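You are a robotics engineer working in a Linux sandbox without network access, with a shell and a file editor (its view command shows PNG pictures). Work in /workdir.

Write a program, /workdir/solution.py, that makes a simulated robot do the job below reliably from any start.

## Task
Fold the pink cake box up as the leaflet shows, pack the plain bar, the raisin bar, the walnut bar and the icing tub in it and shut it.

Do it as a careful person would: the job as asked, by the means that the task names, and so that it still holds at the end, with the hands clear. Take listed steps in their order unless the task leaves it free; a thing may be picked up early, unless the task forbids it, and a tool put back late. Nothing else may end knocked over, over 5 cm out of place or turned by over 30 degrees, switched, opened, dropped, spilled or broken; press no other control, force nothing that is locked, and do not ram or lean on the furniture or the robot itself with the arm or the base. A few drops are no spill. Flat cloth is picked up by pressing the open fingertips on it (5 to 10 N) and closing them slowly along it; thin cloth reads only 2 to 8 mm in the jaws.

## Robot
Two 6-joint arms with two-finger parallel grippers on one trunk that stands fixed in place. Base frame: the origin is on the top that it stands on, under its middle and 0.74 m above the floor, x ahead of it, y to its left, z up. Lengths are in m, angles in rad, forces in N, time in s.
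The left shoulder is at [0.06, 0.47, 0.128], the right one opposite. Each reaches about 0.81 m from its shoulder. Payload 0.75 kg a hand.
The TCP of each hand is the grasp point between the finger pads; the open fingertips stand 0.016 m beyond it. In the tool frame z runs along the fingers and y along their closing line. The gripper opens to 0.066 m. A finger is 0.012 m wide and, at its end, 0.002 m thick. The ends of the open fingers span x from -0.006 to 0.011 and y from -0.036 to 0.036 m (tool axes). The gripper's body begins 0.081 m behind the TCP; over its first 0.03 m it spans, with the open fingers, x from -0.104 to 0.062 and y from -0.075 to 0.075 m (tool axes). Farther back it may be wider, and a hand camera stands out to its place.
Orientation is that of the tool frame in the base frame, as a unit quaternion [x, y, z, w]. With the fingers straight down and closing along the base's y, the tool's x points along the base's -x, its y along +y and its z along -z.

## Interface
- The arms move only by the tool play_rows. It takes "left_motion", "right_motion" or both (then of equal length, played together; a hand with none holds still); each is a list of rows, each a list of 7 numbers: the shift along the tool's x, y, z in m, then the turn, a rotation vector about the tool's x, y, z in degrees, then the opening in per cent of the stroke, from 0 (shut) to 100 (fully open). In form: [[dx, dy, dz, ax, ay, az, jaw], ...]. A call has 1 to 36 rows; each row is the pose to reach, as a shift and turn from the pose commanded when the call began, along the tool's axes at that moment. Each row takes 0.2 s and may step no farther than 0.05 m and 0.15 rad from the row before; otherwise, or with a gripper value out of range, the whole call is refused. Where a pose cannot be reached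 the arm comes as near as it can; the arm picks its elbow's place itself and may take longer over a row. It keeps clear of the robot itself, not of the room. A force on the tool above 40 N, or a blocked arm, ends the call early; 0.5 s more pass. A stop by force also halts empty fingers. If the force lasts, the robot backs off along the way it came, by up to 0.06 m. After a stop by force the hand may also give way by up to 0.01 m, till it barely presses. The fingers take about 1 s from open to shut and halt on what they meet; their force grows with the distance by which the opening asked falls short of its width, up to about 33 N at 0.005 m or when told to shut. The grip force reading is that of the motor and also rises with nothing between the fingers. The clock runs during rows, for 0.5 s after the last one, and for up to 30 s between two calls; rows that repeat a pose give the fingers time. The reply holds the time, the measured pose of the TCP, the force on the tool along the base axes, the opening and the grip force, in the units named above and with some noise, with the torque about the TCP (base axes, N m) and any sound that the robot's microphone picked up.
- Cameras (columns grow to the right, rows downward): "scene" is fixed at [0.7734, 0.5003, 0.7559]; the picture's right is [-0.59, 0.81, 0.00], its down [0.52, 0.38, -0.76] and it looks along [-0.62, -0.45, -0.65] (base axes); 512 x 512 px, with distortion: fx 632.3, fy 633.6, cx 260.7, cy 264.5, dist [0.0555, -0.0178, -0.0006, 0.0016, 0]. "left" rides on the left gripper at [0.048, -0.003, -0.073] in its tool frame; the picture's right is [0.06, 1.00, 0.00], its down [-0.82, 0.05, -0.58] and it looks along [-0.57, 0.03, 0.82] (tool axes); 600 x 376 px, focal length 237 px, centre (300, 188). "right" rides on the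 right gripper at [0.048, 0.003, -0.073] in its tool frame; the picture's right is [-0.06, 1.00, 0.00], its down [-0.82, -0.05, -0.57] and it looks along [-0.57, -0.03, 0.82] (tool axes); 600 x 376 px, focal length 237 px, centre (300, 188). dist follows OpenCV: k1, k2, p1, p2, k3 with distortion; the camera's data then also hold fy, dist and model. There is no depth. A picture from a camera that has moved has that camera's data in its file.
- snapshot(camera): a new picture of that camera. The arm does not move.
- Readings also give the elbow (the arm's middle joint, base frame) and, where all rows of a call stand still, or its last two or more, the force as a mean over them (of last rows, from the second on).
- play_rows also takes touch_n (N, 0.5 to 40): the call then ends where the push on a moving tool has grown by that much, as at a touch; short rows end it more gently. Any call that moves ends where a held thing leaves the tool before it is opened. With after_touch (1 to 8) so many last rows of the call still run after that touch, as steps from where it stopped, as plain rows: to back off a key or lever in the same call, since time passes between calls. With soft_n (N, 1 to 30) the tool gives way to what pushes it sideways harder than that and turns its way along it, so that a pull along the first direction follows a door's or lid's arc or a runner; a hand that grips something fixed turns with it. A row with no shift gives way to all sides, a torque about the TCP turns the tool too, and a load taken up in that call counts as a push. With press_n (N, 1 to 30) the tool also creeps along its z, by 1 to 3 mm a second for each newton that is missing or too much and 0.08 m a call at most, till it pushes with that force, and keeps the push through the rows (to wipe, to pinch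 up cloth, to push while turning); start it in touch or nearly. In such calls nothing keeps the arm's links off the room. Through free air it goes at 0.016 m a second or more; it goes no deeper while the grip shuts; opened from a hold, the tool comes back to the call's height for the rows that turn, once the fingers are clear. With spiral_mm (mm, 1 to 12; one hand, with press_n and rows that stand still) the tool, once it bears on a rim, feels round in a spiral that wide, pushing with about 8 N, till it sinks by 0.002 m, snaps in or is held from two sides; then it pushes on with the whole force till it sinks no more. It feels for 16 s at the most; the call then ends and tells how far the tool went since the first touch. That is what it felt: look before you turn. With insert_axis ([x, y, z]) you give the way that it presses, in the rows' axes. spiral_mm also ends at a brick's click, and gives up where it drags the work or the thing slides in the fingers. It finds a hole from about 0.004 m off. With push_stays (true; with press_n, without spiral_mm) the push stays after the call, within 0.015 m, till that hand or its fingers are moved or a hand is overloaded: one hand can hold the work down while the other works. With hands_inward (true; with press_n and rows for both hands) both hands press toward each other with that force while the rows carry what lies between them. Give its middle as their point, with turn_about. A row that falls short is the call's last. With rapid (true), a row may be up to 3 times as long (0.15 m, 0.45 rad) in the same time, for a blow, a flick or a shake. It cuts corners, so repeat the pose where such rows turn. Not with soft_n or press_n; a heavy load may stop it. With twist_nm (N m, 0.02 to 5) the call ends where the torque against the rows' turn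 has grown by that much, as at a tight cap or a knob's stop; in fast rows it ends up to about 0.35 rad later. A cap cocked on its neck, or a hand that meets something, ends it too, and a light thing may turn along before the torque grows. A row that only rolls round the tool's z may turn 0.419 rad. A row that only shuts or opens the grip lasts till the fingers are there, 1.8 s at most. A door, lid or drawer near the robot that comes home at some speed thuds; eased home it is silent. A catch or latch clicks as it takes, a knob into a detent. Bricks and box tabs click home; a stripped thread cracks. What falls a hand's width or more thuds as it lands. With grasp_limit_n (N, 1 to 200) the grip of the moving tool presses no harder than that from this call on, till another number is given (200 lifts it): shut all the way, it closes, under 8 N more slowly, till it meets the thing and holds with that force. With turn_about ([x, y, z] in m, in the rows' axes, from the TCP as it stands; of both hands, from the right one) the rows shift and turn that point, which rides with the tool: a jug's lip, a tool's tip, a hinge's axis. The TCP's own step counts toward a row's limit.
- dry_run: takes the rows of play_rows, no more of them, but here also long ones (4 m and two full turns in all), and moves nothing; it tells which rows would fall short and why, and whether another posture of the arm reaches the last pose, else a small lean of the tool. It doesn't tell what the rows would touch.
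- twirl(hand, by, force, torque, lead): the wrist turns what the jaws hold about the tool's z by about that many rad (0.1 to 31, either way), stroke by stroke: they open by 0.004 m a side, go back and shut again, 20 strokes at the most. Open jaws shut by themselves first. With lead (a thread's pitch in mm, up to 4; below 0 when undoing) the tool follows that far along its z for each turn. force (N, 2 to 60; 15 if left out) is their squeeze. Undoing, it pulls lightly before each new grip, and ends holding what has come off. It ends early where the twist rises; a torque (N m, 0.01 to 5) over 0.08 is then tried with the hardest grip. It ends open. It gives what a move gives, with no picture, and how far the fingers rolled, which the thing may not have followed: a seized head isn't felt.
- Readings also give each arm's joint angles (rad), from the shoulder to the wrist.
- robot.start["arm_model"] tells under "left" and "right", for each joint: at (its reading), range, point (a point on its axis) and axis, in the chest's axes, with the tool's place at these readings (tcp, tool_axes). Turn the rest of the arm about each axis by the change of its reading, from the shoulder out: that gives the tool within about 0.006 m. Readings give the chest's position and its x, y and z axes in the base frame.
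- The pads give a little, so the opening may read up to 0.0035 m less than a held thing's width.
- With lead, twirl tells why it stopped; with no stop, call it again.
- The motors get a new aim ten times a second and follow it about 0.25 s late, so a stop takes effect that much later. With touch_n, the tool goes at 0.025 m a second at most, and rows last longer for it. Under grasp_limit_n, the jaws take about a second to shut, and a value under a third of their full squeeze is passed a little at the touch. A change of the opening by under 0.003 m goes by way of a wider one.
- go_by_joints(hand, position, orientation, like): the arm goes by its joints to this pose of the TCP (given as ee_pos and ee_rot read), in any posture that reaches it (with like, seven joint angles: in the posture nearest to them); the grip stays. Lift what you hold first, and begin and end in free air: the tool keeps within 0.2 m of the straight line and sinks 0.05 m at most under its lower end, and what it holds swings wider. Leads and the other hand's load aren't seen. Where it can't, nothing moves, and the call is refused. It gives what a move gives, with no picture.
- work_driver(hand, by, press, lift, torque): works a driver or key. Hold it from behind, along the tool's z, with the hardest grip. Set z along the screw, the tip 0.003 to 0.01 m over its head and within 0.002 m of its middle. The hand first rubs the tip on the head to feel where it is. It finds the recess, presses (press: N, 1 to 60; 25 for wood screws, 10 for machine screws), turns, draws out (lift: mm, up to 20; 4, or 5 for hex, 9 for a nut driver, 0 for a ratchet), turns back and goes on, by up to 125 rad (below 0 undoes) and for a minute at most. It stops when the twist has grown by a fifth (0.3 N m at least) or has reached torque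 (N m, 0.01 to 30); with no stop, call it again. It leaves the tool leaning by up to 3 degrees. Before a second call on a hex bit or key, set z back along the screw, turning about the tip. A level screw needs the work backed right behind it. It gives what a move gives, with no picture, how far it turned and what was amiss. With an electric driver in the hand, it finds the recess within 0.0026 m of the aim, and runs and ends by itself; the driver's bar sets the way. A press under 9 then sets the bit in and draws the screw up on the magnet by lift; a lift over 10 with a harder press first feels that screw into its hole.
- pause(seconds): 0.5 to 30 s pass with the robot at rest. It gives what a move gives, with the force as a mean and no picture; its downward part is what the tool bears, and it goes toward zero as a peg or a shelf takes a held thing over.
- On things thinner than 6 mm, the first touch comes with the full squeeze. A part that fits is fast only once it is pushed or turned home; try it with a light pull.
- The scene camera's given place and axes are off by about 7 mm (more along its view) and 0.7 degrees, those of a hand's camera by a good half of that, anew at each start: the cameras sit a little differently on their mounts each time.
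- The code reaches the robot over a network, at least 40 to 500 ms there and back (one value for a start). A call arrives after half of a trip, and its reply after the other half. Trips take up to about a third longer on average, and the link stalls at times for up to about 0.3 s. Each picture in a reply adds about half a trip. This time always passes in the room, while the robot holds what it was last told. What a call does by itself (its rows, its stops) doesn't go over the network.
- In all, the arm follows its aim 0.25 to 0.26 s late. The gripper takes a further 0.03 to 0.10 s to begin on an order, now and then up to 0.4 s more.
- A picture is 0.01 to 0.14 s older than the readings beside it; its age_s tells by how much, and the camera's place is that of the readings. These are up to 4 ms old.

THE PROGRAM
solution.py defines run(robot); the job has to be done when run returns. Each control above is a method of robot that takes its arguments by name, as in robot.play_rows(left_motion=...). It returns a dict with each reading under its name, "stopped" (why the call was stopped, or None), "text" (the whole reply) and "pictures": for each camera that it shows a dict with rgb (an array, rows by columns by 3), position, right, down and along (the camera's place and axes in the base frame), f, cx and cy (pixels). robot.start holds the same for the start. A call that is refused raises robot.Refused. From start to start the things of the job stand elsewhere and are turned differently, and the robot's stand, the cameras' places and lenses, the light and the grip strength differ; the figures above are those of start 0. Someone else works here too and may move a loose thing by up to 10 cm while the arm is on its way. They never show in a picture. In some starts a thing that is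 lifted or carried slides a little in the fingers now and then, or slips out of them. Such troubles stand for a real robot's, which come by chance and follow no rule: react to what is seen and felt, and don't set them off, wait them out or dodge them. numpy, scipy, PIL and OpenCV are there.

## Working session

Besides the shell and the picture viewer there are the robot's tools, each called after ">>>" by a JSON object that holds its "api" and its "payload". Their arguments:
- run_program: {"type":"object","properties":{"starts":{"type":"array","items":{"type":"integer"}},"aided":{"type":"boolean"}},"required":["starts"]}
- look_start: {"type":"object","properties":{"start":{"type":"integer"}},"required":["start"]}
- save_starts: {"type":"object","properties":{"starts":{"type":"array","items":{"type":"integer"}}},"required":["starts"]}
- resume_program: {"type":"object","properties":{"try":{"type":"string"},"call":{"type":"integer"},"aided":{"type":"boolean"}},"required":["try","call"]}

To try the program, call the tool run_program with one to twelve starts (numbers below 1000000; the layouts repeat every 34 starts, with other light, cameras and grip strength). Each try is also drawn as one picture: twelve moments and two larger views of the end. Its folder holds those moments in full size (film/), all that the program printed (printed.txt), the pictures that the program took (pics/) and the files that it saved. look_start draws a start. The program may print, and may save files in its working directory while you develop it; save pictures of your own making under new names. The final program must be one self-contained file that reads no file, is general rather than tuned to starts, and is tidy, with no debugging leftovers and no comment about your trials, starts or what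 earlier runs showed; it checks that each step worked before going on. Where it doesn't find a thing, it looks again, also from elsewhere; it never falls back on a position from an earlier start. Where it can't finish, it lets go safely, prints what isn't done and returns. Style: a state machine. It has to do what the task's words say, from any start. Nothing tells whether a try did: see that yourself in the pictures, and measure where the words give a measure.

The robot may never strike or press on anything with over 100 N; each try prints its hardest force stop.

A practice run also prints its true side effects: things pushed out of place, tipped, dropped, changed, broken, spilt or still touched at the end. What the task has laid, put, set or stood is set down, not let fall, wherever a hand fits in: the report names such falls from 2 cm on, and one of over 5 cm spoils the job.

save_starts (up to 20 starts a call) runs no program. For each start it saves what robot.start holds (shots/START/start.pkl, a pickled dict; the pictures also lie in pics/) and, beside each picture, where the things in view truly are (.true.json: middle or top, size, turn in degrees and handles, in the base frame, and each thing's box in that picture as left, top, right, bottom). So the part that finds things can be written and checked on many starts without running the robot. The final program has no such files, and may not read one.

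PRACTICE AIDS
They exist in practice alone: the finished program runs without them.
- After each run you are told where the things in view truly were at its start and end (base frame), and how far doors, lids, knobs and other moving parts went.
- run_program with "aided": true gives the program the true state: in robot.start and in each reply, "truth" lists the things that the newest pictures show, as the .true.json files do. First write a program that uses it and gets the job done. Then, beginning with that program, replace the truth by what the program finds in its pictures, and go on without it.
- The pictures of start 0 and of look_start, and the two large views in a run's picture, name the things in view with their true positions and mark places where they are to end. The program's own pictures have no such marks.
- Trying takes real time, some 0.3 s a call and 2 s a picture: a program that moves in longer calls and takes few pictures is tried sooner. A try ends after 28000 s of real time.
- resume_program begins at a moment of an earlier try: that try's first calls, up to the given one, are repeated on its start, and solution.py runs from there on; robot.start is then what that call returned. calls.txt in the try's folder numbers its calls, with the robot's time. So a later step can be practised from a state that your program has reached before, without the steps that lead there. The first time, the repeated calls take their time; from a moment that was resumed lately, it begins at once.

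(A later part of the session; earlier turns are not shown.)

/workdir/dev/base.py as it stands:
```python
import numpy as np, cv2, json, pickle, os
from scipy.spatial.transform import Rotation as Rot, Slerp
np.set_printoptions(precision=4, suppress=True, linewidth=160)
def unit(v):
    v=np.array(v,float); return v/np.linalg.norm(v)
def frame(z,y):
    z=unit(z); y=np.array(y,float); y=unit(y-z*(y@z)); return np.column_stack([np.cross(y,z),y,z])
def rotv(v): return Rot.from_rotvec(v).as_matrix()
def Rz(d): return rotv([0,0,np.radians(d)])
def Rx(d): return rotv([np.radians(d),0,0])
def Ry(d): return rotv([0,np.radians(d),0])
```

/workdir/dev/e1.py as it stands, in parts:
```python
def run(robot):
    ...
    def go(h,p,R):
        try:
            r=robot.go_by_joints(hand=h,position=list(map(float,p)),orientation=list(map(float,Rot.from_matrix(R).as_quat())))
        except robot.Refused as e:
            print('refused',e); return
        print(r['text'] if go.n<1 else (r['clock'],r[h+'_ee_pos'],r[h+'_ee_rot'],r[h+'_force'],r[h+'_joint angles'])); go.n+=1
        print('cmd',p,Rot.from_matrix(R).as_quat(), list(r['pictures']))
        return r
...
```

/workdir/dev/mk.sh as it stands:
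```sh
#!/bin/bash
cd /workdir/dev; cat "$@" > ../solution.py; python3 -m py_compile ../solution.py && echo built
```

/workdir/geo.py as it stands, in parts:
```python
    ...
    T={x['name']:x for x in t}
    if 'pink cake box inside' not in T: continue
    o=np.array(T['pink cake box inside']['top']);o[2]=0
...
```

```bash
cd /workdir; cat > dev/show.py <<'E'
#!/usr/bin/env python3
"""show.py out cols scale files..."""
import sys,cv2,numpy as np,os
out,cols,sc=sys.argv[1],int(sys.argv[2]),float(sys.argv[3])
ims=[]
for f in sys.argv[4:]:
    crop=None
    if ':' in f: f,c=f.split(':'); crop=list(map(int,c.split(',')))
    im=cv2.imread(f)
    if crop: im=im[crop[1]:crop[3],crop[0]:crop[2]]
    im=cv2.resize(im,None,fx=sc,fy=sc,interpolation=cv2.INTER_CUBIC if sc>1 else cv2.INTER_AREA)
    cv2.putText(im,os.path.basename(f)[:-4],(3,14),0,0.5,(0,255,255),1); ims.append(im)
rows=[]
for k in range(0,len(ims),cols):
    r=ims[k:k+cols];H=max(i.shape[0] for i in r)
    rows.append(np.hstack([np.pad(i,((0,H-i.shape[0]),(0,0),(0,0))) for i in r]))
W=max(r.shape[1] for r in rows)
cv2.imwrite('/workdir/v/'+out+'.png',np.vstack([np.pad(r,((0,0),(0,W-r.shape[1]),(0,0))) for r in rows]))
E
chmod +x dev/show.py; P=runs/003_start18/pics; dev/show.py a 2 1.3 $P/002_right.png $P/003_scene.png $P/007_right.png $P/010_left.png
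```

```text
(no output)
```

View /workdir/v/a.png

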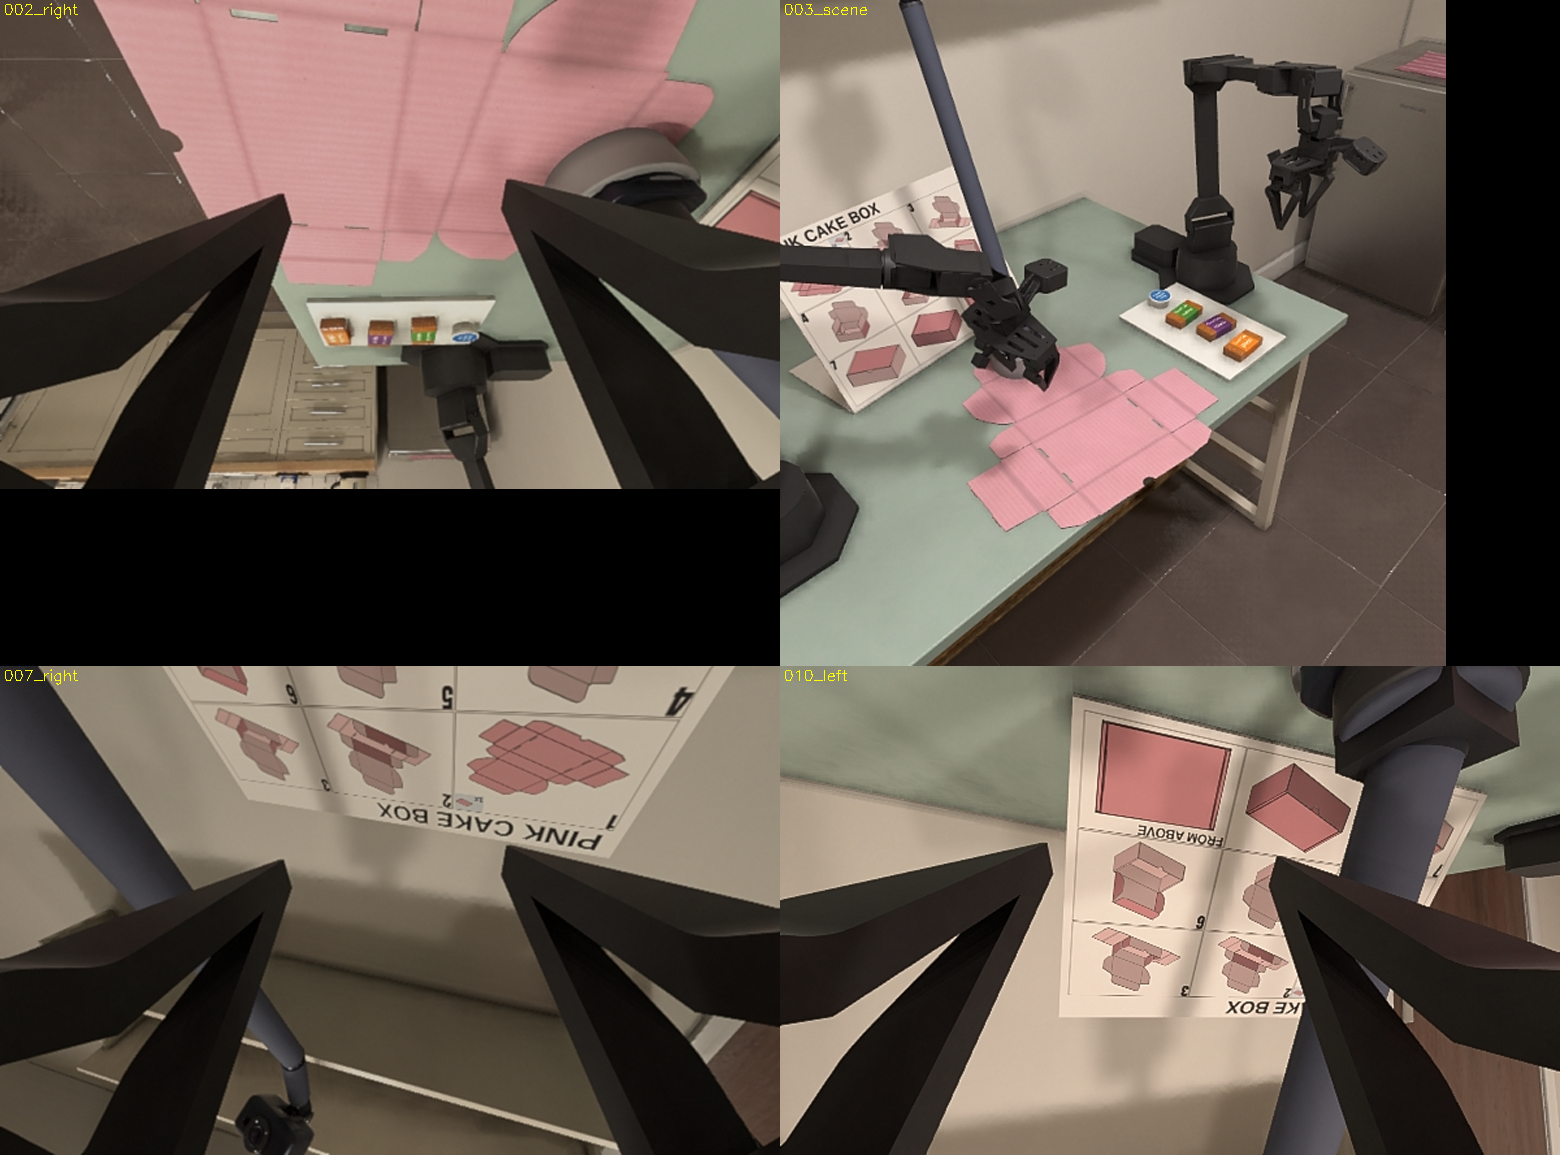

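```bash
cd /workdir/dev && cat > xl.py <<'E'
"""experiment library"""
import sys; sys.path.insert(0,'/workdir/dev')
from base import *
SHORT={'pink cake box ':'','left ':'L','right ':'R','front ':'f','back ':'b','inner wall':'in','outer wall':'out','wall top':'top','lid wing':'wing','tuck flap':'tuck'}
def short(n):
    for a,b in SHORT.items(): n=n.replace(a,b)
    return n
class X:
    def __init__(s,robot,state=None):
        s.r=robot; s.last=robot.start; s.cmd={}; s.jaw={}; s.T={}; s.n=0; s.log=[]
        for h in('left','right'):
            s.cmd[h]=s.meas(h); s.jaw[h]=100. if s.last[h+'_width']>0.06 else s.last[h+'_width']/0.066*100
        s.truth(robot.start)
        if state:
            tr,call=state; st=pickle.load(open(f'/workdir/runs/{tr}/state.pkl','rb'))
            s.cmd,s.jaw,s.T=st[call]; s.n=call; s.states={k:v for k,v in st.items() if k<=call}
        else: s.states={}
    def truth(s,r):
        for t in r.get('truth',[]) or []: s.T[short(t['name'])]=t; t['n']=s.n
    def meas(s,h): return np.array(s.last[h+'_ee_pos']),Rot.from_quat(s.last[h+'_ee_rot']).as_matrix()
    def done(s,r,what):
        s.n+=1; s.truth(r)
        if 'left_ee_pos' in r: s.last=r
        if r.get('stopped'): print('  STOP',s.n,r['stopped'])
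        for k in r:
            if 'sound' in k or 'heard' in k: print('  SOUND',s.n,k,r[k])
        s.log.append((s.n,what,{k:v for k,v in r.items() if k!='pictures'},dict(s.cmd),{c:{k:v for k,v in p.items() if k!='rgb'} for c,p in r.get('pictures',{}).items()}))
        s.save(); return r
    def save(s):
        s.states[s.n]=(dict(s.cmd),dict(s.jaw),dict(s.T))
        pickle.dump(s.states,open('state.pkl','wb')); pickle.dump(s.log,open('log.pkl','wb'))
    def go(s,h,p,R,like=None):
        kw={'like':like} if like else {}
        try: r=s.r.go_by_joints(hand=h,position=list(map(float,p)),orientation=list(map(float,Rot.from_matrix(R).as_quat())),**kw)
        except s.r.Refused as e:
            s.n+=1; print('REFUSED',e); raise
        s.cmd[h]=(np.array(p,float),R); return s.done(r,'go')
    def snap(s,*cams):
        for c in cams: r=s.done(s.r.snapshot(camera=c),'snap')
        return r['pictures'][c]
    def pause(s,t): return s.done(s.r.pause(seconds=t),'pause')
    def path(s,h,wps,v,w):
        p0,R0=s.cmd[h]; j0=s.jaw[h]; out=[]
        for wp in wps:
            p,R,j=(list(wp)+[None,None])[:3]
            p=p0 if p is None else np.array(p,float); R=R0 if R is None else R; j=j0 if j is None else j
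            rv=Rot.from_matrix(R0.T@R).as_rotvec()
            n=max(1,int(np.ceil(max(np.linalg.norm(p-p0)/v,np.linalg.norm(rv)/w)-1e-6)))
            for k in range(1,n+1): out.append((p0+(p-p0)*k/n,R0@rotv(rv*k/n),j))
            p0,R0,j0=p,R,j
        return out
    def mv(s,left=None,right=None,v=0.03,w=0.14,**kw):
        P={h:s.path(h,wp,v,w) for h,wp in(('left',left),('right',right)) if wp}
        N=max(map(len,P.values()))
        for h in P: P[h]+= [P[h][-1]]*(N-len(P[h]))
        for a in range(0,N,36):
            m={}
            for h in P:
                p0,R0=s.cmd[h]
                m[h+'_motion']=[[float(x) for x in (*(R0.T@(p-p0)),*Rot.from_matrix(R0.T@R).as_rotvec(degrees=True),j)] for p,R,j in P[h][a:a+36]]
            r=s.r.play_rows(**m,**kw)
            for h in P:
                p,R,j=P[h][a:a+36][-1]; s.cmd[h]=(p,R); s.jaw[h]=j
            s.done(r,'rows')
            if r['stopped']:
                for h in P: s.cmd[h]=s.meas(h)
                s.save(); break
        return r
    def st(s,tag='',hands=('left','right')):
        o=f'[{s.n}] {tag}'
        for h in hands:
            p,R=s.meas(h); o+=f" {h[0].upper()} p{np.round(p*1000,1)} e{np.round((p-s.cmd[h][0])*1000,1)} r{np.round(Rot.from_matrix(R@s.cmd[h][1].T).as_rotvec(degrees=True),1)} F{s.last[h+'_force']} w{s.last[h+'_width']*1000:.1f}"
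        print(o)
    def tr(s,tag=''):
        b=s.T['pink cake box']
        print(f"[{s.n}] {tag} box{b['centre']} yaw{b['yaw']} tilt{b['tilt']} "+' '.join(f"{k}={t['now']:.0f}" for k,t in sorted(s.T.items()) if 'now' in t and t['n']==s.n and abs(t['now'])>0.5))
    def B(s):
        b=s.T['pink cake box']; c=np.array(b['centre']); c[2]=0; return c,Rz(b['yaw']-90)
E
cat > e2.py <<'E'
import sys; sys.path.insert(0,'/workdir/dev')
from xl import *
def run(robot):
    x=X(robot); c,B=x.B()
    R=frame([0,0.6,-1],[-1,0,0])
    p=c+B@[0,-0.04,0]
    x.go('right',p+[0,0,0.08],R); x.st('above',['right'])
    x.mv(right=[(None,None,0)]); x.st('shut',['right']); x.snap('right')
    for z in (0.04,0.03,0.025,0.02,0.015,0.01,0.005,0,-0.005,-0.01):
        x.mv(right=[(p+[0,0,z],)]); x.st(f'z{z}',['right'])
    x.snap('right','scene'); x.tr()
    for d in (0.01,0.02,0.03,0.04):
        x.mv(right=[(p+[d,0,-0.01],)],v=0.005); x.st(f'd{d}',['right']); x.tr()
    x.snap('right','scene'); x.tr()
    x.mv(right=[(p+[0.04,0,0.06],)]); x.st('up',['right'])
    r=x.mv(right=[(p+[0.04,0,-0.02],)],touch_n=4); print(r['text']); x.st('touch',['right'])
    r=x.mv(right=[(None,)]*3); x.st('stay',['right'])
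    r=x.mv(right=[(x.cmd['right'][0]+[0,0,0.04],)]); x.st('up',['right'])
E
./mk.sh e2.py
```

```text
built
```

>>> {"api": "run_program", "payload": {"starts": [18], "aided": true}}

```text
start 18: the program ran to its end; ended at 25 s after 25 calls; force stops 2, the hardest at 40 N; side effects: none; picture: runs/004_start18/film.png
truly, at the start (base frame, m): pink cake box middle [0.25, -0.026, 0.001], turned 84.0 degrees; plain bar middle [0.277, 0.312, 0.02], turned 93.0 degrees; pink cake box inside top [0.246, -0.026, 0.002], turned 84.0 degrees; raisin bar middle [0.205, 0.324, 0.02], turned 85.0 degrees; walnut bar middle [0.133, 0.312, 0.02], turned 94.0 degrees; icing tub middle [0.064, 0.317, 0.021], turned 90.0 degrees; small cutting board middle [0.172, 0.317, 0.005], turned 90.0 degrees; pink cake box right inner wall middle [0.268, 0.158, 0.001], turned to 0.0 degrees (shut 90.0, open 0.0); pink cake box right wall top middle [0.265, 0.128, 0.001], turned to 0.0 degrees (shut 90.0, open 0.0); pink cake box left inner wall middle [0.231, -0.211, 0.001], turned to 0.0 degrees (shut 90.0, open 0.0); pink cake box left front ear middle [0.325, -0.155, 0.001], turned to -0.0 degrees (shut 90.0, open 0.0); pink cake box right outer wall middle [0.262, 0.097, 0.001], turned to 0.0 degrees (shut 90.0, open 0.0); pink cake box left wall top middle [0.234, -0.181, 0.001], turned to 0.0 degrees (shut 90.0, open 0.0); pink cake box right front ear middle [0.349, 0.085, 0.001], turned to -0.0 degrees (shut 90.0, open 0.0); pink cake box right back ear middle [0.174, 0.102, 0.001], turned to 0.0 degrees (shut 90.0, open 0.0); pink cake box left outer wall middle [0.237, -0.15, 0.001], turned to 0.0 degrees (shut 90.0, open 0.0)
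truly, at the end (base frame, m): pink cake box middle [0.266, -0.009, 0.001], turned 84.0 degrees; plain bar middle [0.277, 0.312, 0.02], turned 93.0 degrees; pink cake box inside top [0.262, -0.009, 0.002], turned 84.0 degrees; raisin bar middle [0.205, 0.324, 0.02], turned 85.0 degrees; walnut bar middle [0.133, 0.312, 0.02], turned 94.0 degrees; icing tub middle [0.064, 0.317, 0.021], turned 90.0 degrees; pink cake box left outer wall middle [0.253, -0.133, 0.001], turned to 0.2 degrees (shut 90.0, open 0.0); pink cake box front wall middle [0.355, -0.018, 0.001], turned to 0.6 degrees (shut 90.0, open 0.0); pink cake box left front ear middle [0.341, -0.138, 0.001], turned to 0.0 degrees (shut 90.0, open 0.0); pink cake box left wall top middle [0.25, -0.163, 0.001], turned to -0.0 degrees (shut 90.0, open 0.0); pink cake box left inner wall middle [0.247, -0.194, 0.001], turned to -0.0 degrees (shut 90.0, open 0.0); pink cake box left back ear middle [0.166, -0.12, 0.001], turned to 0.5 degrees (shut 90.0, open 0.0); pink cake box back wall middle [0.177, 0.0, 0.001], turned to -0.0 degrees (shut 90.0, open 0.0); pink cake box right outer wall middle [0.279, 0.115, 0.001], turned to 0.1 degrees (shut 90.0, open 0.0); pink cake box right front ear middle [0.366, 0.102, 0.001], turned to -0.0 degrees (shut 90.0, open 0.0); pink cake box right back ear middle [0.191, 0.12, 0.001], turned to 0.3 degrees (shut 90.0, open 0.0)
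truly, parts that move: pink cake box right inner wall turns from 90 (shut) to 0 (open) degrees: 0 at the start, 0 to 0 on the way, 0 at the end; pink cake box right wall top turns from 90 (shut) to 0 (open) degrees: 0 at the start, -0.1 to 0 on the way, -0.1 at the end; pink cake box left inner wall turns from 90 (shut) to 0 (open) degrees: 0 at the start, 0 to 0 on the way, -0 at the end; pink cake box left front ear turns from 90 (shut) to 0 (open) degrees: -0 at the start, -0 to -0 on the way, 0 at the end; pink cake box right outer wall turns from 90 (shut) to 0 (open) degrees: 0 at the start, 0 to 0.3 on the way, 0.1 at the end; pink cake box left wall top turns from 90 (shut) to 0 (open) degrees: 0 at the start, 0 to 0 on the way, -0 at the end; pink cake box right front ear turns from 90 (shut) to 0 (open) degrees: -0 at the start, -0 to -0 on the way, -0 at the end; pink cake box right back ear turns from 90 (shut) to 0 (open) degrees: 0 at the start, 0 to 0.4 on the way, 0.3 at the end
, 34.3] w0.0
[15]  box[0.255, -0.015, 0.001] yaw84.0 tilt0 
  STOP 16 stopped in row 2 (right hand): the force on the tool passed its limit at 40 N (the readings are from after the stop); the commanded pose is now the measured one
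[16] d0.01 R p[252.2 -54.5  18.6] e[0. 0. 0.] r[0. 0. 0.] F[1.3, 2.4, 3.5] w0.0
[16]  box[0.257, -0.014, 0.001] yaw84.0 tilt0 
[17] d0.02 R p[257.8 -48.7  18.6] e[-8.  17.1 28.6] r[ 3.4 -1.2  1.6] F[-7.1, -6.1, 24.8] w0.1
[17]  box[0.262, -0.009, 0.001] yaw84.0 tilt0 
[18] d0.03 R p[258.5 -48.5  18.4] e[-17.3  17.3  28.4] r[ 3.6 -0.8  2. ] F[-11.9, -8.1, 26.6] w0.1
[18]  box[0.263, -0.008, 0.001] yaw85.0 tilt0 
  STOP 19 stopped in row 2 (right hand): the force on the tool passed its limit at 40 N (the readings are from after the stop); the commanded pose is now the measured one
[19] d0.04 R p[262.8 -47.6  18.5] e[0. 0. 0.] r[0. 0. 0.] F[-0.5, -3.4, 5.4] w0.1
[19]  box[0.267, -0.007, 0.001] yaw85.0 tilt0 fwall=1
[21]  box[0.267, -0.007, 0.001] yaw85.0 tilt0 fwall=1
[22] up R p[284.2 -69.   52.1] e[-1.6 -3.2 -7.9] r[-1.   0.9 -0.1] F[-0.3, 0.3, -2.7] w0.0
  STOP 23 stopped in row 3 (right hand): the force on the tool changed by as much as was asked; the commanded pose now lies on the row's line, as far along as the tool got
clock: 22.8
left_ee_pos: [0.3155, 0.356, 0.2839]
left_ee_rot: [0.001, 1.0, 0.004, -0.004]
left_force: [0.8, -0.2, 0.6]
left_torque: [0.04, 0.03, 0.03]
left_width: 0.0662
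left_grip_force: 0.0
left_joint angles: [0.422, -0.241, 0.0, 1.644, -0.002, 1.749, 0.419]
left_elbow: [0.0475, 0.4772, 0.4339]
right_ee_pos: [0.2883, -0.0636, 0.0186]
right_ee_rot: [0.682, -0.653, -0.218, -0.244]
right_force: [0.1, 2.5, 1.9]
right_torque: [0.07, -0.07, -0.06]
right_width: 0.0
right_grip_force: 0.1
right_joint angles: [0.901, 0.332, 0.0, 2.049, 1.112, 0.422, -1.677]
right_elbow: [0.1542, -0.3484, 0.3912]
right joints allow a turn about the tool's z of: [4.712, -1.396]
chest position: [0.0001, -0.0001, 0.1281]
chest axes: [[1.0, 0.0, 0.0], [0.0, 1.0, 0.0], [0.0, 0.0, 1.0]]
stops so far: 2, the hardest at 40 N
stopped in row 3 (right hand): the force on the tool changed by as much as was asked; the commanded pose now lies on the row's line, as far along as the tool got
[23] touch R p[288.3 -63.6  18.6] e[0. 0. 0.] r[0. 0. 0.] F[0.1, 2.5, 1.9] w0.0
[24] stay R p[288.  -64.7  18.5] e[-0.3 -1.1 -0.1] r[-0.3  0.2 -0.3] F[1.9, 1.4, 1.8] w0.0
[25] up R p[284.2 -68.1  47. ] e[ -4.1  -4.5 -11.6] r[-1.3  1.  -0.2] F[-0.4, -0.1, -2.2] w0.0
```

```bash
cd /workdir; cut -c1-300 $(ls -d runs/*|tail -1)/printed.txt
```

```text
[1] above R p[245.3 -66.8  78.3] e[-0.5 -1.  -1.7] r[-0.5  0.3  0.2] F[-0.3, 1.3, 1.9] w66.0
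[2] shut R p[245.1 -66.6  77.5] e[-0.7 -0.8 -2.5] r[-0.3  0.3  0.2] F[-0.2, 0.5, 0.8] w0.0
[4] z0.04 R p[244.8 -68.4  38.9] e[-1.  -2.6 -1.1] r[-0.5  0.2  0.6] F[0.3, 0.9, 1.5] w0.0
[5] z0.03 R p[246.2 -67.7  29.2] e[ 0.4 -1.9 -0.8] r[-0.4  0.1  0. ] F[-0.2, 1.5, 1.2] w0.0
[6] z0.025 R p[246.5 -67.4  23.8] e[ 0.7 -1.6 -1.2] r[-0.3  0.   0. ] F[0.6, 0.8, 2.0] w0.0
[7] z0.02 R p[246.7 -67.1  19. ] e[ 0.9 -1.3 -1. ] r[-0.4  0.1  0. ] F[0.5, 0.8, 1.2] w0.0
[8] z0.015 R p[246.9 -65.7  18.5] e[1.1 0.1 3.5] r[ 0.2 -0.1 -0.2] F[-0.3, -2.6, 9.2] w0.0
[9] z0.01 R p[247.8 -63.5  18.4] e[2.  2.3 8.4] r[ 0.9 -0.4 -0.3] F[-2.4, -5.4, 16.4] w0.0
[10] z0.005 R p[248.3 -61.4  18.4] e[ 2.5  4.4 13.4] r[ 1.5 -0.7 -0.2] F[-2.1, -8.2, 21.8] w0.0
[11] z0 R p[249.1 -59.5  18.2] e[ 3.3  6.3 18.2] r[ 2.1 -0.9 -0.3] F[-3.9, -9.2, 25.6] w0.0
[12] z-0.005 R p[249.9 -57.   18.4] e[ 4.1  8.8 23.4] r[ 2.8 -1.3 -0.1] F[-4.9, -10.9, 29.4] w0.0
[13] z-0.01 R p[250.7 -55.5  18.3] e[ 4.9 10.3 28.3] r[ 3.3 -1.5 -0.2] F[-4.6, -12.7, 34.3] w0.0
[15]  box[0.255, -0.015, 0.001] yaw84.0 tilt0 
  STOP 16 stopped in row 2 (right hand): the force on the tool passed its limit at 40 N (the readings are from after the stop); the commanded pose is now the measured one
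[16] d0.01 R p[252.2 -54.5  18.6] e[0. 0. 0.] r[0. 0. 0.] F[1.3, 2.4, 3.5] w0.0
[16]  box[0.257, -0.014, 0.001] yaw84.0 tilt0 
[17] d0.02 R p[257.8 -48.7  18.6] e[-8.  17.1 28.6] r[ 3.4 -1.2  1.6] F[-7.1, -6.1, 24.8] w0.1
[17]  box[0.262, -0.009, 0.001] yaw84.0 tilt0 
[18] d0.03 R p[258.5 -48.5  18.4] e[-17.3  17.3  28.4] r[ 3.6 -0.8  2. ] F[-11.9, -8.1, 26.6] w0.1
[18]  box[0.263, -0.008, 0.001] yaw85.0 tilt0 
  STOP 19 stopped in row 2 (right hand): the force on the tool passed its limit at 40 N (the readings are from after the stop); the commanded pose is now the measured one
[19] d0.04 R p[262.8 -47.6  18.5] e[0. 0. 0.] r[0. 0. 0.] F[-0.5, -3.4, 5.4] w0.1
[19]  box[0.267, -0.007, 0.001] yaw85.0 tilt0 fwall=1
[21]  box[0.267, -0.007, 0.001] yaw85.0 tilt0 fwall=1
[22] up R p[284.2 -69.   52.1] e[-1.6 -3.2 -7.9] r[-1.   0.9 -0.1] F[-0.3, 0.3, -2.7] w0.0
  STOP 23 stopped in row 3 (right hand): the force on the tool changed by as much as was asked; the commanded pose now lies on the row's line, as far along as the tool got
clock: 22.8
left_ee_pos: [0.3155, 0.356, 0.2839]
left_ee_rot: [0.001, 1.0, 0.004, -0.004]
left_force: [0.8, -0.2, 0.6]
left_torque: [0.04, 0.03, 0.03]
left_width: 0.0662
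left_grip_force: 0.0
left_joint angles: [0.422, -0.241, 0.0, 1.644, -0.002, 1.749, 0.419]
left_elbow: [0.0475, 0.4772, 0.4339]
right_ee_pos: [0.2883, -0.0636, 0.0186]
right_ee_rot: [0.682, -0.653, -0.218, -0.244]
right_force: [0.1, 2.5, 1.9]
right_torque: [0.07, -0.07, -0.06]
right_width: 0.0
right_grip_force: 0.1
right_joint angles: [0.901, 0.332, 0.0, 2.049, 1.112, 0.422, -1.677]
right_elbow: [0.1542, -0.3484, 0.3912]
right joints allow a turn about the tool's z of: [4.712, -1.396]
chest position: [0.0001, -0.0001, 0.1281]
chest axes: [[1.0, 0.0, 0.0], [0.0, 1.0, 0.0], [0.0, 0.0, 1.0]]
stops so far: 2, the hardest at 40 N
stopped in row 3 (right hand): the force on the tool changed by as much as was asked; the commanded pose now lies on the row's line, as far along as the tool got
[23] touch R p[288.3 -63.6  18.6] e[0. 0. 0.] r[0. 0. 0.] F[0.1, 2.5, 1.9] w0.0
[24] stay R p[288.  -64.7  18.5] e[-0.3 -1.1 -0.1] r[-0.3  0.2 -0.3] F[1.9, 1.4, 1.8] w0.0
[25] up R p[284.2 -68.1  47. ] e[ -4.1  -4.5 -11.6] r[-1.3  1.  -0.2] F[-0.4, -0.1, -2.2] w0.0
```

```bash
cd /workdir/dev && cat > e3.py <<'E'
import sys; sys.path.insert(0,'/workdir/dev')
from xl import *
def run(robot):
    x=X(robot,('004_start18',25)); x.snap('scene'); c,B=x.B()
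    W=lambda *p: c+B@np.array(p)/1000
    x.mv(right=[(W(0,-120,120),)])
    Rl=frame([0.3,-0.8,-0.8],[-1,0,0])
    x.go('left',W(-15,50,80),Rl); x.mv(left=[(None,None,0)])
    tip=lambda p,R: p-R[:,2]*0.016
    x.mv(left=[(tip(W(-15,50,-10),Rl),)],touch_n=4); x.st('hold',['left'])
    x.mv(left=[(x.cmd['left'][0]-[0,0,0.007],)]); x.st('hold',['left'])
    R=frame(B@[-0.75,0.3,-0.55],B@[0,1,0])
    x.go('right',tip(W(140,-30,60),R),R)
    x.mv(right=[(tip(W(135,-30,-12),R),),(tip(W(103,-30,-12),R),)],v=0.015); x.snap('right','scene'); x.st('under',['right']); x.tr()
    arc=lambda a,r=42: tip(W(61+r*np.cos(np.radians(a)),-30,r*np.sin(np.radians(a))),R)
    for top in (30,60,90,120,150):
        for a in range(0,top+1,10):
            x.mv(right=[(arc(a),)],v=0.01) if a==top else None
            if a<top and a%30==0: x.mv(right=[(arc(a),)],v=0.01)
        x.tr(f'at {top}'); x.st('',['right'])
        x.mv(right=[(arc(a),) for a in range(top,-11,-10)],v=0.01); x.snap('scene'); x.tr('released')
        x.pause(5); x.tr('5 s later')
E
./mk.sh e3.py
```

```text
built
```

>>> {"api": "resume_program", "payload": {"try": "004_start18", "call": 25, "aided": true}}

```text
start 18: the program ran to its end; ended at 107 s after 45 calls; force stops 2, the hardest at 40 N; side effects: cake box is still touched; picture: runs/005_start18/film.png
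truly, at the start (base frame, m): pink cake box middle [0.25, -0.026, 0.001], turned 84.0 degrees; plain bar middle [0.277, 0.312, 0.02], turned 93.0 degrees; pink cake box inside top [0.246, -0.026, 0.002], turned 84.0 degrees; raisin bar middle [0.205, 0.324, 0.02], turned 85.0 degrees; walnut bar middle [0.133, 0.312, 0.02], turned 94.0 degrees; icing tub middle [0.064, 0.317, 0.021], turned 90.0 degrees; small cutting board middle [0.172, 0.317, 0.005], turned 90.0 degrees; pink cake box right inner wall middle [0.268, 0.158, 0.001], turned to 0.0 degrees (shut 90.0, open 0.0); pink cake box right wall top middle [0.265, 0.128, 0.001], turned to 0.0 degrees (shut 90.0, open 0.0); pink cake box left inner wall middle [0.231, -0.211, 0.001], turned to 0.0 degrees (shut 90.0, open 0.0); pink cake box left front ear middle [0.325, -0.155, 0.001], turned to -0.0 degrees (shut 90.0, open 0.0); pink cake box right outer wall middle [0.262, 0.097, 0.001], turned to 0.0 degrees (shut 90.0, open 0.0); pink cake box left wall top middle [0.234, -0.181, 0.001], turned to 0.0 degrees (shut 90.0, open 0.0); pink cake box right front ear middle [0.349, 0.085, 0.001], turned to -0.0 degrees (shut 90.0, open 0.0); pink cake box right back ear middle [0.174, 0.102, 0.001], turned to 0.0 degrees (shut 90.0, open 0.0); pink cake box left outer wall middle [0.237, -0.15, 0.001], turned to 0.0 degrees (shut 90.0, open 0.0)
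truly, at the end (base frame, m): pink cake box middle [0.238, -0.015, 0.001], turned 64.0 degrees; plain bar middle [0.277, 0.312, 0.02], turned 93.0 degrees; pink cake box inside top [0.234, -0.013, 0.002], turned 64.0 degrees; raisin bar middle [0.205, 0.324, 0.02], turned 85.0 degrees; walnut bar middle [0.133, 0.312, 0.02], turned 94.0 degrees; icing tub middle [0.064, 0.317, 0.021], turned 90.0 degrees; pink cake box front wall middle [0.317, -0.053, 0.011], turned to 20.5 degrees (shut 90.0, open 0.0); pink cake box right outer wall middle [0.292, 0.097, 0.001], turned to 0.0 degrees (shut 90.0, open 0.0); pink cake box right back ear middle [0.211, 0.132, 0.001], turned to 0.1 degrees (shut 90.0, open 0.0); pink cake box right wall top middle [0.305, 0.125, 0.001], turned to -0.0 degrees (shut 90.0, open 0.0); pink cake box back wall middle [0.157, 0.024, 0.001], turned to 0.0 degrees (shut 90.0, open 0.0); pink cake box right front ear middle [0.368, 0.056, 0.011], turned to 0.1 degrees (shut 90.0, open 0.0); pink cake box right inner wall middle [0.318, 0.152, 0.001], turned to 0.0 degrees (shut 90.0, open 0.0); pink cake box right lid wing middle [0.123, 0.161, 0.001], turned to 0.2 degrees (shut 90.0, open 0.0); pink cake box lid middle [0.077, 0.062, 0.001], turned to -0.0 degrees (shut 90.0, open 0.0); pink cake box left outer wall middle [0.184, -0.127, 0.001], turned to 0.0 degrees (shut 90.0, open 0.0)
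truly, parts that move: pink cake box right inner wall turns from 90 (shut) to 0 (open) degrees: 0 at the start, 0 to 0 on the way, 0 at the end; pink cake box right wall top turns from 90 (shut) to 0 (open) degrees: 0 at the start, 0 to 0 on the way, -0 at the end; pink cake box left inner wall turns from 90 (shut) to 0 (open) degrees: 0 at the start, 0 to 0 on the way, 0 at the end; pink cake box left front ear turns from 90 (shut) to 0 (open) degrees: -0 at the start, -0 to -0 on the way, 0 at the end; pink cake box right outer wall turns from 90 (shut) to 0 (open) degrees: 0 at the start, 0 to 0.2 on the way, 0 at the end; pink cake box left wall top turns from 90 (shut) to 0 (open) degrees: 0 at the start, 0 to 0 on the way, 0 at the end; pink cake box right front ear turns from 90 (shut) to 0 (open) degrees: -0 at the start, -0 to 0.1 on the way, 0.1 at the end; pink cake box right back ear turns from 90 (shut) to 0 (open) degrees: 0 at the start, 0 to 0.1 on the way, 0.1 at the end
  STOP 30 stopped in row 3 (left hand): the force on the tool changed by as much as was asked; the commanded pose now lies on the row's line, as far along as the tool got
[30] hold L p[251.6  48.8  18.7] e[0. 0. 0.] r[0. 0. 0.] F[0.1, -1.3, 1.4] w0.0
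[31] hold L p[252.7  48.5  18.9] e[ 1.1 -0.3  7.2] r[-0.1 -0.4  0.6] F[0.4, -0.3, 4.2] w0.0
[35] under R p[373.2 -63.3 -22.5] e[ -2.8  -5.5 -19.5] r[-1.8  1.8 -0.4] F[7.8, 4.8, -3.6] w0.0
[35]  box[0.266, -0.012, 0.001] yaw84.0 tilt0 fwall=1
[37] at 30 box[0.265, -0.013, 0.002] yaw83.0 tilt1 bwall=1 fwall=23
[37]  R p[371.2 -64.5   5. ] e[  0.8  -7.3 -25. ] r[-2.   1.5 -0.5] F[7.5, 4.2, -4.3] w0.0
[39] released box[0.265, -0.013, 0.001] yaw83.0 tilt0 fwall=13
[40] 5 s later box[0.265, -0.013, 0.001] yaw83.0 tilt0 fwall=12
[43] at 60 box[0.262, -0.014, 0.002] yaw82.0 tilt1 bwall=1 fwall=43
[43]  R p[359.3 -65.4  23. ] e[  4.2  -9.8 -22.4] r[-2.3  1.5 -0.8] F[7.8, 2.8, -3.3] w0.0
[45] released box[0.264, -0.013, 0.001] yaw83.0 tilt0 fwall=19
[46] 5 s later box[0.264, -0.013, 0.001] yaw83.0 tilt0 fwall=19
[50] at 90 box[0.248, -0.017, 0.002] yaw74.0 tilt1 bwall=1 fwall=50
[50]  R p[340.6 -62.6  29.7] e[  6.4  -9.2 -21.3] r[-2.3  1.5 -1.1] F[8.3, 3.1, -4.0] w0.0
[52] released box[0.252, -0.015, 0.001] yaw75.0 tilt0 fwall=24
[53] 5 s later box[0.252, -0.015, 0.001] yaw75.0 tilt0 fwall=24
[58] at 120 box[0.236, -0.017, 0.001] yaw64.0 tilt0 fwall=56
[58]  R p[320.1 -61.9  23.8] e[  6.8 -10.7 -21.6] r[-2.3  1.4 -1.2] F[7.2, 2.7, -4.2] w0.0
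[60] released box[0.239, -0.015, 0.001] yaw66.0 tilt0 fwall=27
[61] 5 s later box[0.24, -0.015, 0.001] yaw66.0 tilt0 fwall=27
[67] at 150 box[0.238, -0.015, 0.001] yaw64.0 tilt0 fwall=14
[67]  R p[297.9 -54.8  15.7] e[ -0.2  -5.2 -14.3] r[-1.8  1.4 -0.3] F[4.9, 4.3, -1.3] w0.0
[69] released box[0.238, -0.015, 0.001] yaw64.0 tilt0 fwall=20
[70] 5 s later box[0.238, -0.015, 0.001] yaw64.0 tilt0 fwall=20
```

View /workdir/runs/005_start18/film.png

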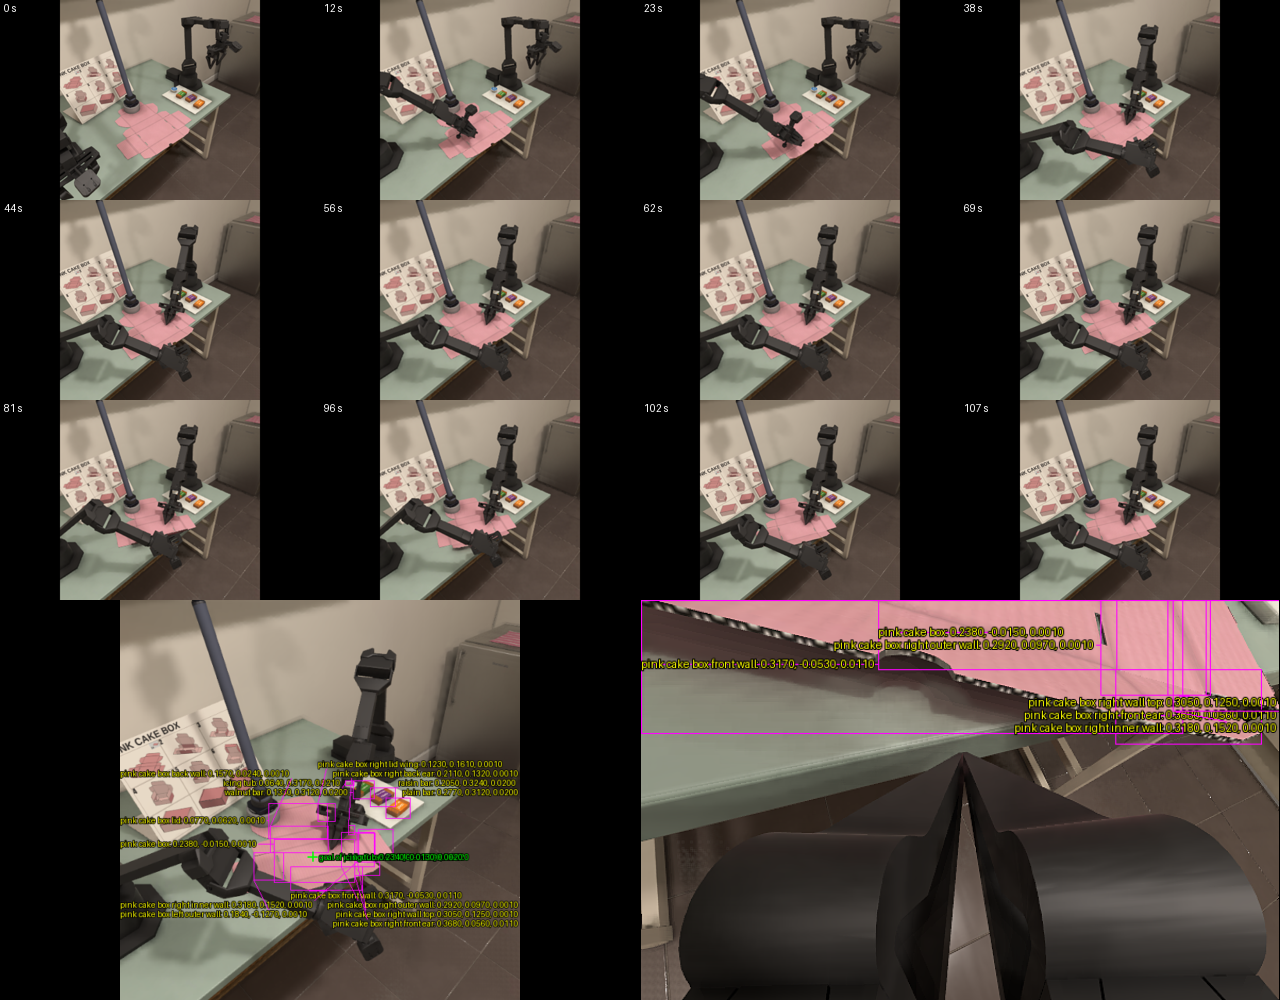

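```bash
cd /workdir/dev && cat >> xl.py <<'E'
    # tip-based moves with bias correction
    def fix(s,h,p,R,n=2,tol=0.0015):
        for k in range(n):
            pm,Rm=s.meas(h); e=p-pm; dR=R@Rm.T
            if np.linalg.norm(e)<tol and Rot.from_matrix(dR).magnitude()<0.015: break
            s.mv(**{h:[(s.cmd[h][0]+e,dR@s.cmd[h][1])]})
        s.bias=getattr(s,'bias',{}); s.bias[h]=(s.cmd[h][0]-p,s.cmd[h][1]@R.T)
    def tips(s,h,wps):
        b,dR=getattr(s,'bias',{}).get(h,(np.zeros(3),np.eye(3)))
        return [(np.array(w[0])-w[1][:,2]*0.016+b,dR@w[1],*w[2:]) for w in wps]
    def to(s,h,wps,fix=0,**kw):
        r=s.mv(**{h:s.tips(h,wps)},**kw)
        if fix: s.fix(h,wps[-1][0]-wps[-1][1][:,2]*0.016,wps[-1][1],fix)
        return r
    def jump(s,h,p,R,jaw=None,like=None):
        s.go(h,p-R[:,2]*0.016,R,like)
        if jaw is not None and jaw!=s.jaw[h]: s.mv(**{h:[(None,None,jaw)]})
        s.fix(h,p-R[:,2]*0.016,R)
    def tip(s,h):
        p,R=s.meas(h); return p+R[:,2]*0.016
E
cat > e4.py <<'E'
import sys; sys.path.insert(0,'/workdir/dev')
from xl import *
def run(robot):
    x=X(robot,('004_start18',25)); x.snap('scene'); c,B=x.B()
    W=lambda *p: c+B@np.array(p)/1000
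    x.mv(right=[(W(0,-120,120),)])
    Rl=frame(B@[0.3,-0.5,-0.8],B@[-1,-0.6,0])
    x.jump('left',W(-35,10,50),Rl,100)
    x.to('left',[(W(-35,10,-10),Rl)],touch_n=4); x.st('hold',['left'])
    x.mv(left=[(x.cmd['left'][0]-[0,0,0.014],)]); x.st('hold',['left'])
    R=frame(B@[-0.75,0.3,-0.55],B@[0,1,0])
    x.jump('right',W(140,-20,60),R); print(x.bias, x.last['right_joint angles'])
    x.to('right',[(W(135,-20,-12),R)],fix=1);x.to('right',[(W(103,-20,-12),R)],v=0.015); x.st('under',['right']); x.tr()
    arc=lambda a,r=42: (W(61+r*np.cos(np.radians(a)),-20,r*np.sin(np.radians(a))),R)
    x.to('right',[arc(0),arc(20)],fix=1)
    for top in (90,110,130,150,170):
        x.to('right',[arc(a) for a in range(20,top+1,10)],v=0.01)
        x.snap('scene'); x.tr(f'at {top}'); x.st('',['right'])
        x.to('right',[arc(a) for a in range(top,19,-10)],v=0.01); x.tr('released')
E
./mk.sh e4.py
```

```text
built
```

>>> {"api": "resume_program", "payload": {"try": "004_start18", "call": 25, "aided": true}}

```text
start 18: the program ran to its end; ended at 77 s after 30 calls; force stops 0; side effects: cake box is still touched; picture: runs/006_start18/film.png
truly, at the start (base frame, m): pink cake box middle [0.25, -0.026, 0.001], turned 84.0 degrees; plain bar middle [0.277, 0.312, 0.02], turned 93.0 degrees; pink cake box inside top [0.246, -0.026, 0.002], turned 84.0 degrees; raisin bar middle [0.205, 0.324, 0.02], turned 85.0 degrees; walnut bar middle [0.133, 0.312, 0.02], turned 94.0 degrees; icing tub middle [0.064, 0.317, 0.021], turned 90.0 degrees; small cutting board middle [0.172, 0.317, 0.005], turned 90.0 degrees; pink cake box right inner wall middle [0.268, 0.158, 0.001], turned to 0.0 degrees (shut 90.0, open 0.0); pink cake box right wall top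 middle [0.265, 0.128, 0.001], turned to 0.0 degrees (shut 90.0, open 0.0); pink cake box left inner wall middle [0.231, -0.211, 0.001], turned to 0.0 degrees (shut 90.0, open 0.0); pink cake box left front ear middle [0.325, -0.155, 0.001], turned to -0.0 degrees (shut 90.0, open 0.0); pink cake box right outer wall middle [0.262, 0.097, 0.001], turned to 0.0 degrees (shut 90.0, open 0.0); pink cake box left wall top middle [0.234, -0.181, 0.001], turned to 0.0 degrees (shut 90.0, open 0.0); pink cake box right front ear middle [0.349, 0.085, 0.001], turned to -0.0 degrees (shut 90.0, open 0.0); pink cake box right back ear middle [0.174, 0.102, 0.001], turned to 0.0 degrees (shut 90.0, open 0.0); pink cake box left outer wall middle [0.237, -0.15, 0.001], turned to 0.0 degrees (shut 90.0, open 0.0)
truly, at the end (base frame, m): pink cake box middle [0.264, -0.017, 0.001], turned 83.0 degrees; plain bar middle [0.277, 0.312, 0.02], turned 93.0 degrees; pink cake box inside top [0.26, -0.017, 0.002], turned 83.0 degrees; raisin bar middle [0.205, 0.324, 0.02], turned 85.0 degrees; walnut bar middle [0.133, 0.312, 0.02], turned 94.0 degrees; icing tub middle [0.064, 0.317, 0.021], turned 90.0 degrees; pink cake box front wall middle [0.347, -0.028, 0.017], turned to 35.1 degrees (shut 90.0, open 0.0); pink cake box back wall middle [0.175, -0.006, 0.001], turned to 0.0 degrees (shut 90.0, open 0.0); pink cake box right back ear middle [0.192, 0.113, 0.001], turned to 0.0 degrees (shut 90.0, open 0.0); pink cake box left front ear middle [0.331, -0.147, 0.017], turned to 0.0 degrees (shut 90.0, open 0.0); pink cake box right outer wall middle [0.28, 0.106, 0.001], turned to 0.0 degrees (shut 90.0, open 0.0); pink cake box right front ear middle [0.361, 0.092, 0.017],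 turned to 0.1 degrees (shut 90.0, open 0.0); pink cake box lid middle [0.087, 0.005, 0.001], turned to -0.0 degrees (shut 90.0, open 0.0); pink cake box left back ear middle [0.162, -0.126, 0.001], turned to 0.4 degrees (shut 90.0, open 0.0); pink cake box left outer wall middle [0.248, -0.141, 0.001], turned to 0.1 degrees (shut 90.0, open 0.0); pink cake box right wall top middle [0.283, 0.137, 0.001], turned to -0.0 degrees (shut 90.0, open 0.0)
truly, parts that move: pink cake box right inner wall turns from 90 (shut) to 0 (open) degrees: 0 at the start, 0 to 0 on the way, 0 at the end; pink cake box right wall top turns from 90 (shut) to 0 (open) degrees: 0 at the start, 0 to 0 on the way, -0 at the end; pink cake box left inner wall turns from 90 (shut) to 0 (open) degrees: 0 at the start, 0 to 0 on the way, 0 at the end; pink cake box left front ear turns from 90 (shut) to 0 (open) degrees: -0 at the start, -0 to -0 on the way, 0 at the end; pink cake box right outer wall turns from 90 (shut) to 0 (open) degrees: 0 at the start, 0 to 0 on the way, 0 at the end; pink cake box left wall top turns from 90 (shut) to 0 (open) degrees: 0 at the start, 0 to 0 on the way, 0 at the end; pink cake box right front ear turns from 90 (shut) to 0 (open) degrees: -0 at the start, -0 to 0.1 on the way, 0.1 at the end; pink cake box right back ear turns from 90 (shut) to 0 (open) degrees: 0 at the start, 0 to 0 on the way, 0 at the end
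  STOP 31 stopped in row 2 (left hand): the force on the tool changed by as much as was asked; the commanded pose now lies on the row's line, as far along as the tool got
[31] hold L p[226.   10.4  13.2] e[0. 0. 0.] r[0. 0. 0.] F[1.1, -2.1, 0.8] w66.2
[32] hold L p[226.8   8.3  13. ] e[ 0.8 -2.1 13.8] r[-0.6 -0.2 -0.2] F[-2.8, 6.0, 12.4] w66.1
{'left': (array([ 0.0004, -0.0023,  0.0056]), array([[ 1.    ,  0.0033, -0.0059],
       [-0.0033,  0.9999,  0.0126],
       [ 0.0059, -0.0126,  0.9999]])), 'right': (array([0.0041, 0.0021, 0.0087]), array([[ 0.9999, -0.0111,  0.0071],
       [ 0.0111,  0.9999, -0.0054],
       [-0.0071,  0.0055,  1.    ]]))} [0.599, 1.22, 0.0, 0.361, 0.915, 1.969, 1.065]
[38] under R p[386.1 -60.1  -5.8] e[  5.8 -16.9  23.8] r[-1.2  0.8 -2.9] F[11.7, 3.9, -1.6] w0.1
[38]  box[0.264, -0.017, 0.001] yaw83.0 tilt0 fwall=3
[42] at 90 box[0.264, -0.017, 0.001] yaw83.0 tilt0 fwall=89
[42]  R p[330.8 -37.2  55.5] e[ -0.9 -10.2  23.3] r[-1.5  0.7 -1.7] F[6.2, 4.9, -1.3] w0.0
[43] released box[0.264, -0.017, 0.001] yaw83.0 tilt0 fwall=38
[45] at 110 box[0.264, -0.017, 0.001] yaw83.0 tilt0 fwall=36
[45]  R p[311.5 -33.7  53.2] e[-5.9 -8.2 23.5] r[-1.6  0.9 -0.9] F[5.2, 4.8, -1.2] w0.0
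[46] released box[0.264, -0.017, 0.001] yaw83.0 tilt0 fwall=36
[48] at 130 box[0.264, -0.017, 0.001] yaw83.0 tilt0 fwall=35
[48]  R p[298.8 -32.7  46.4] e[-6.  -8.6 24. ] r[-1.7  0.9 -1. ] F[5.0, 3.9, -2.2] w0.0
[49] released box[0.264, -0.017, 0.001] yaw83.0 tilt0 fwall=35
[51] at 150 box[0.264, -0.017, 0.001] yaw83.0 tilt0 fwall=35
[51]  R p[290.6 -30.7  36.2] e[-4.9 -7.6 25. ] r[-1.6  0.7 -1.1] F[4.8, 4.9, -2.1] w0.0
[52] released box[0.264, -0.017, 0.001] yaw83.0 tilt0 fwall=35
[54] at 170 box[0.264, -0.017, 0.001] yaw83.0 tilt0 fwall=35
[54]  R p[285.8 -28.   29.2] e[-4.7 -5.4 31.7] r[-1.   0.2 -1. ] F[2.5, 2.2, -0.1] w0.0
[55] released box[0.264, -0.017, 0.001] yaw83.0 tilt0 fwall=35
```

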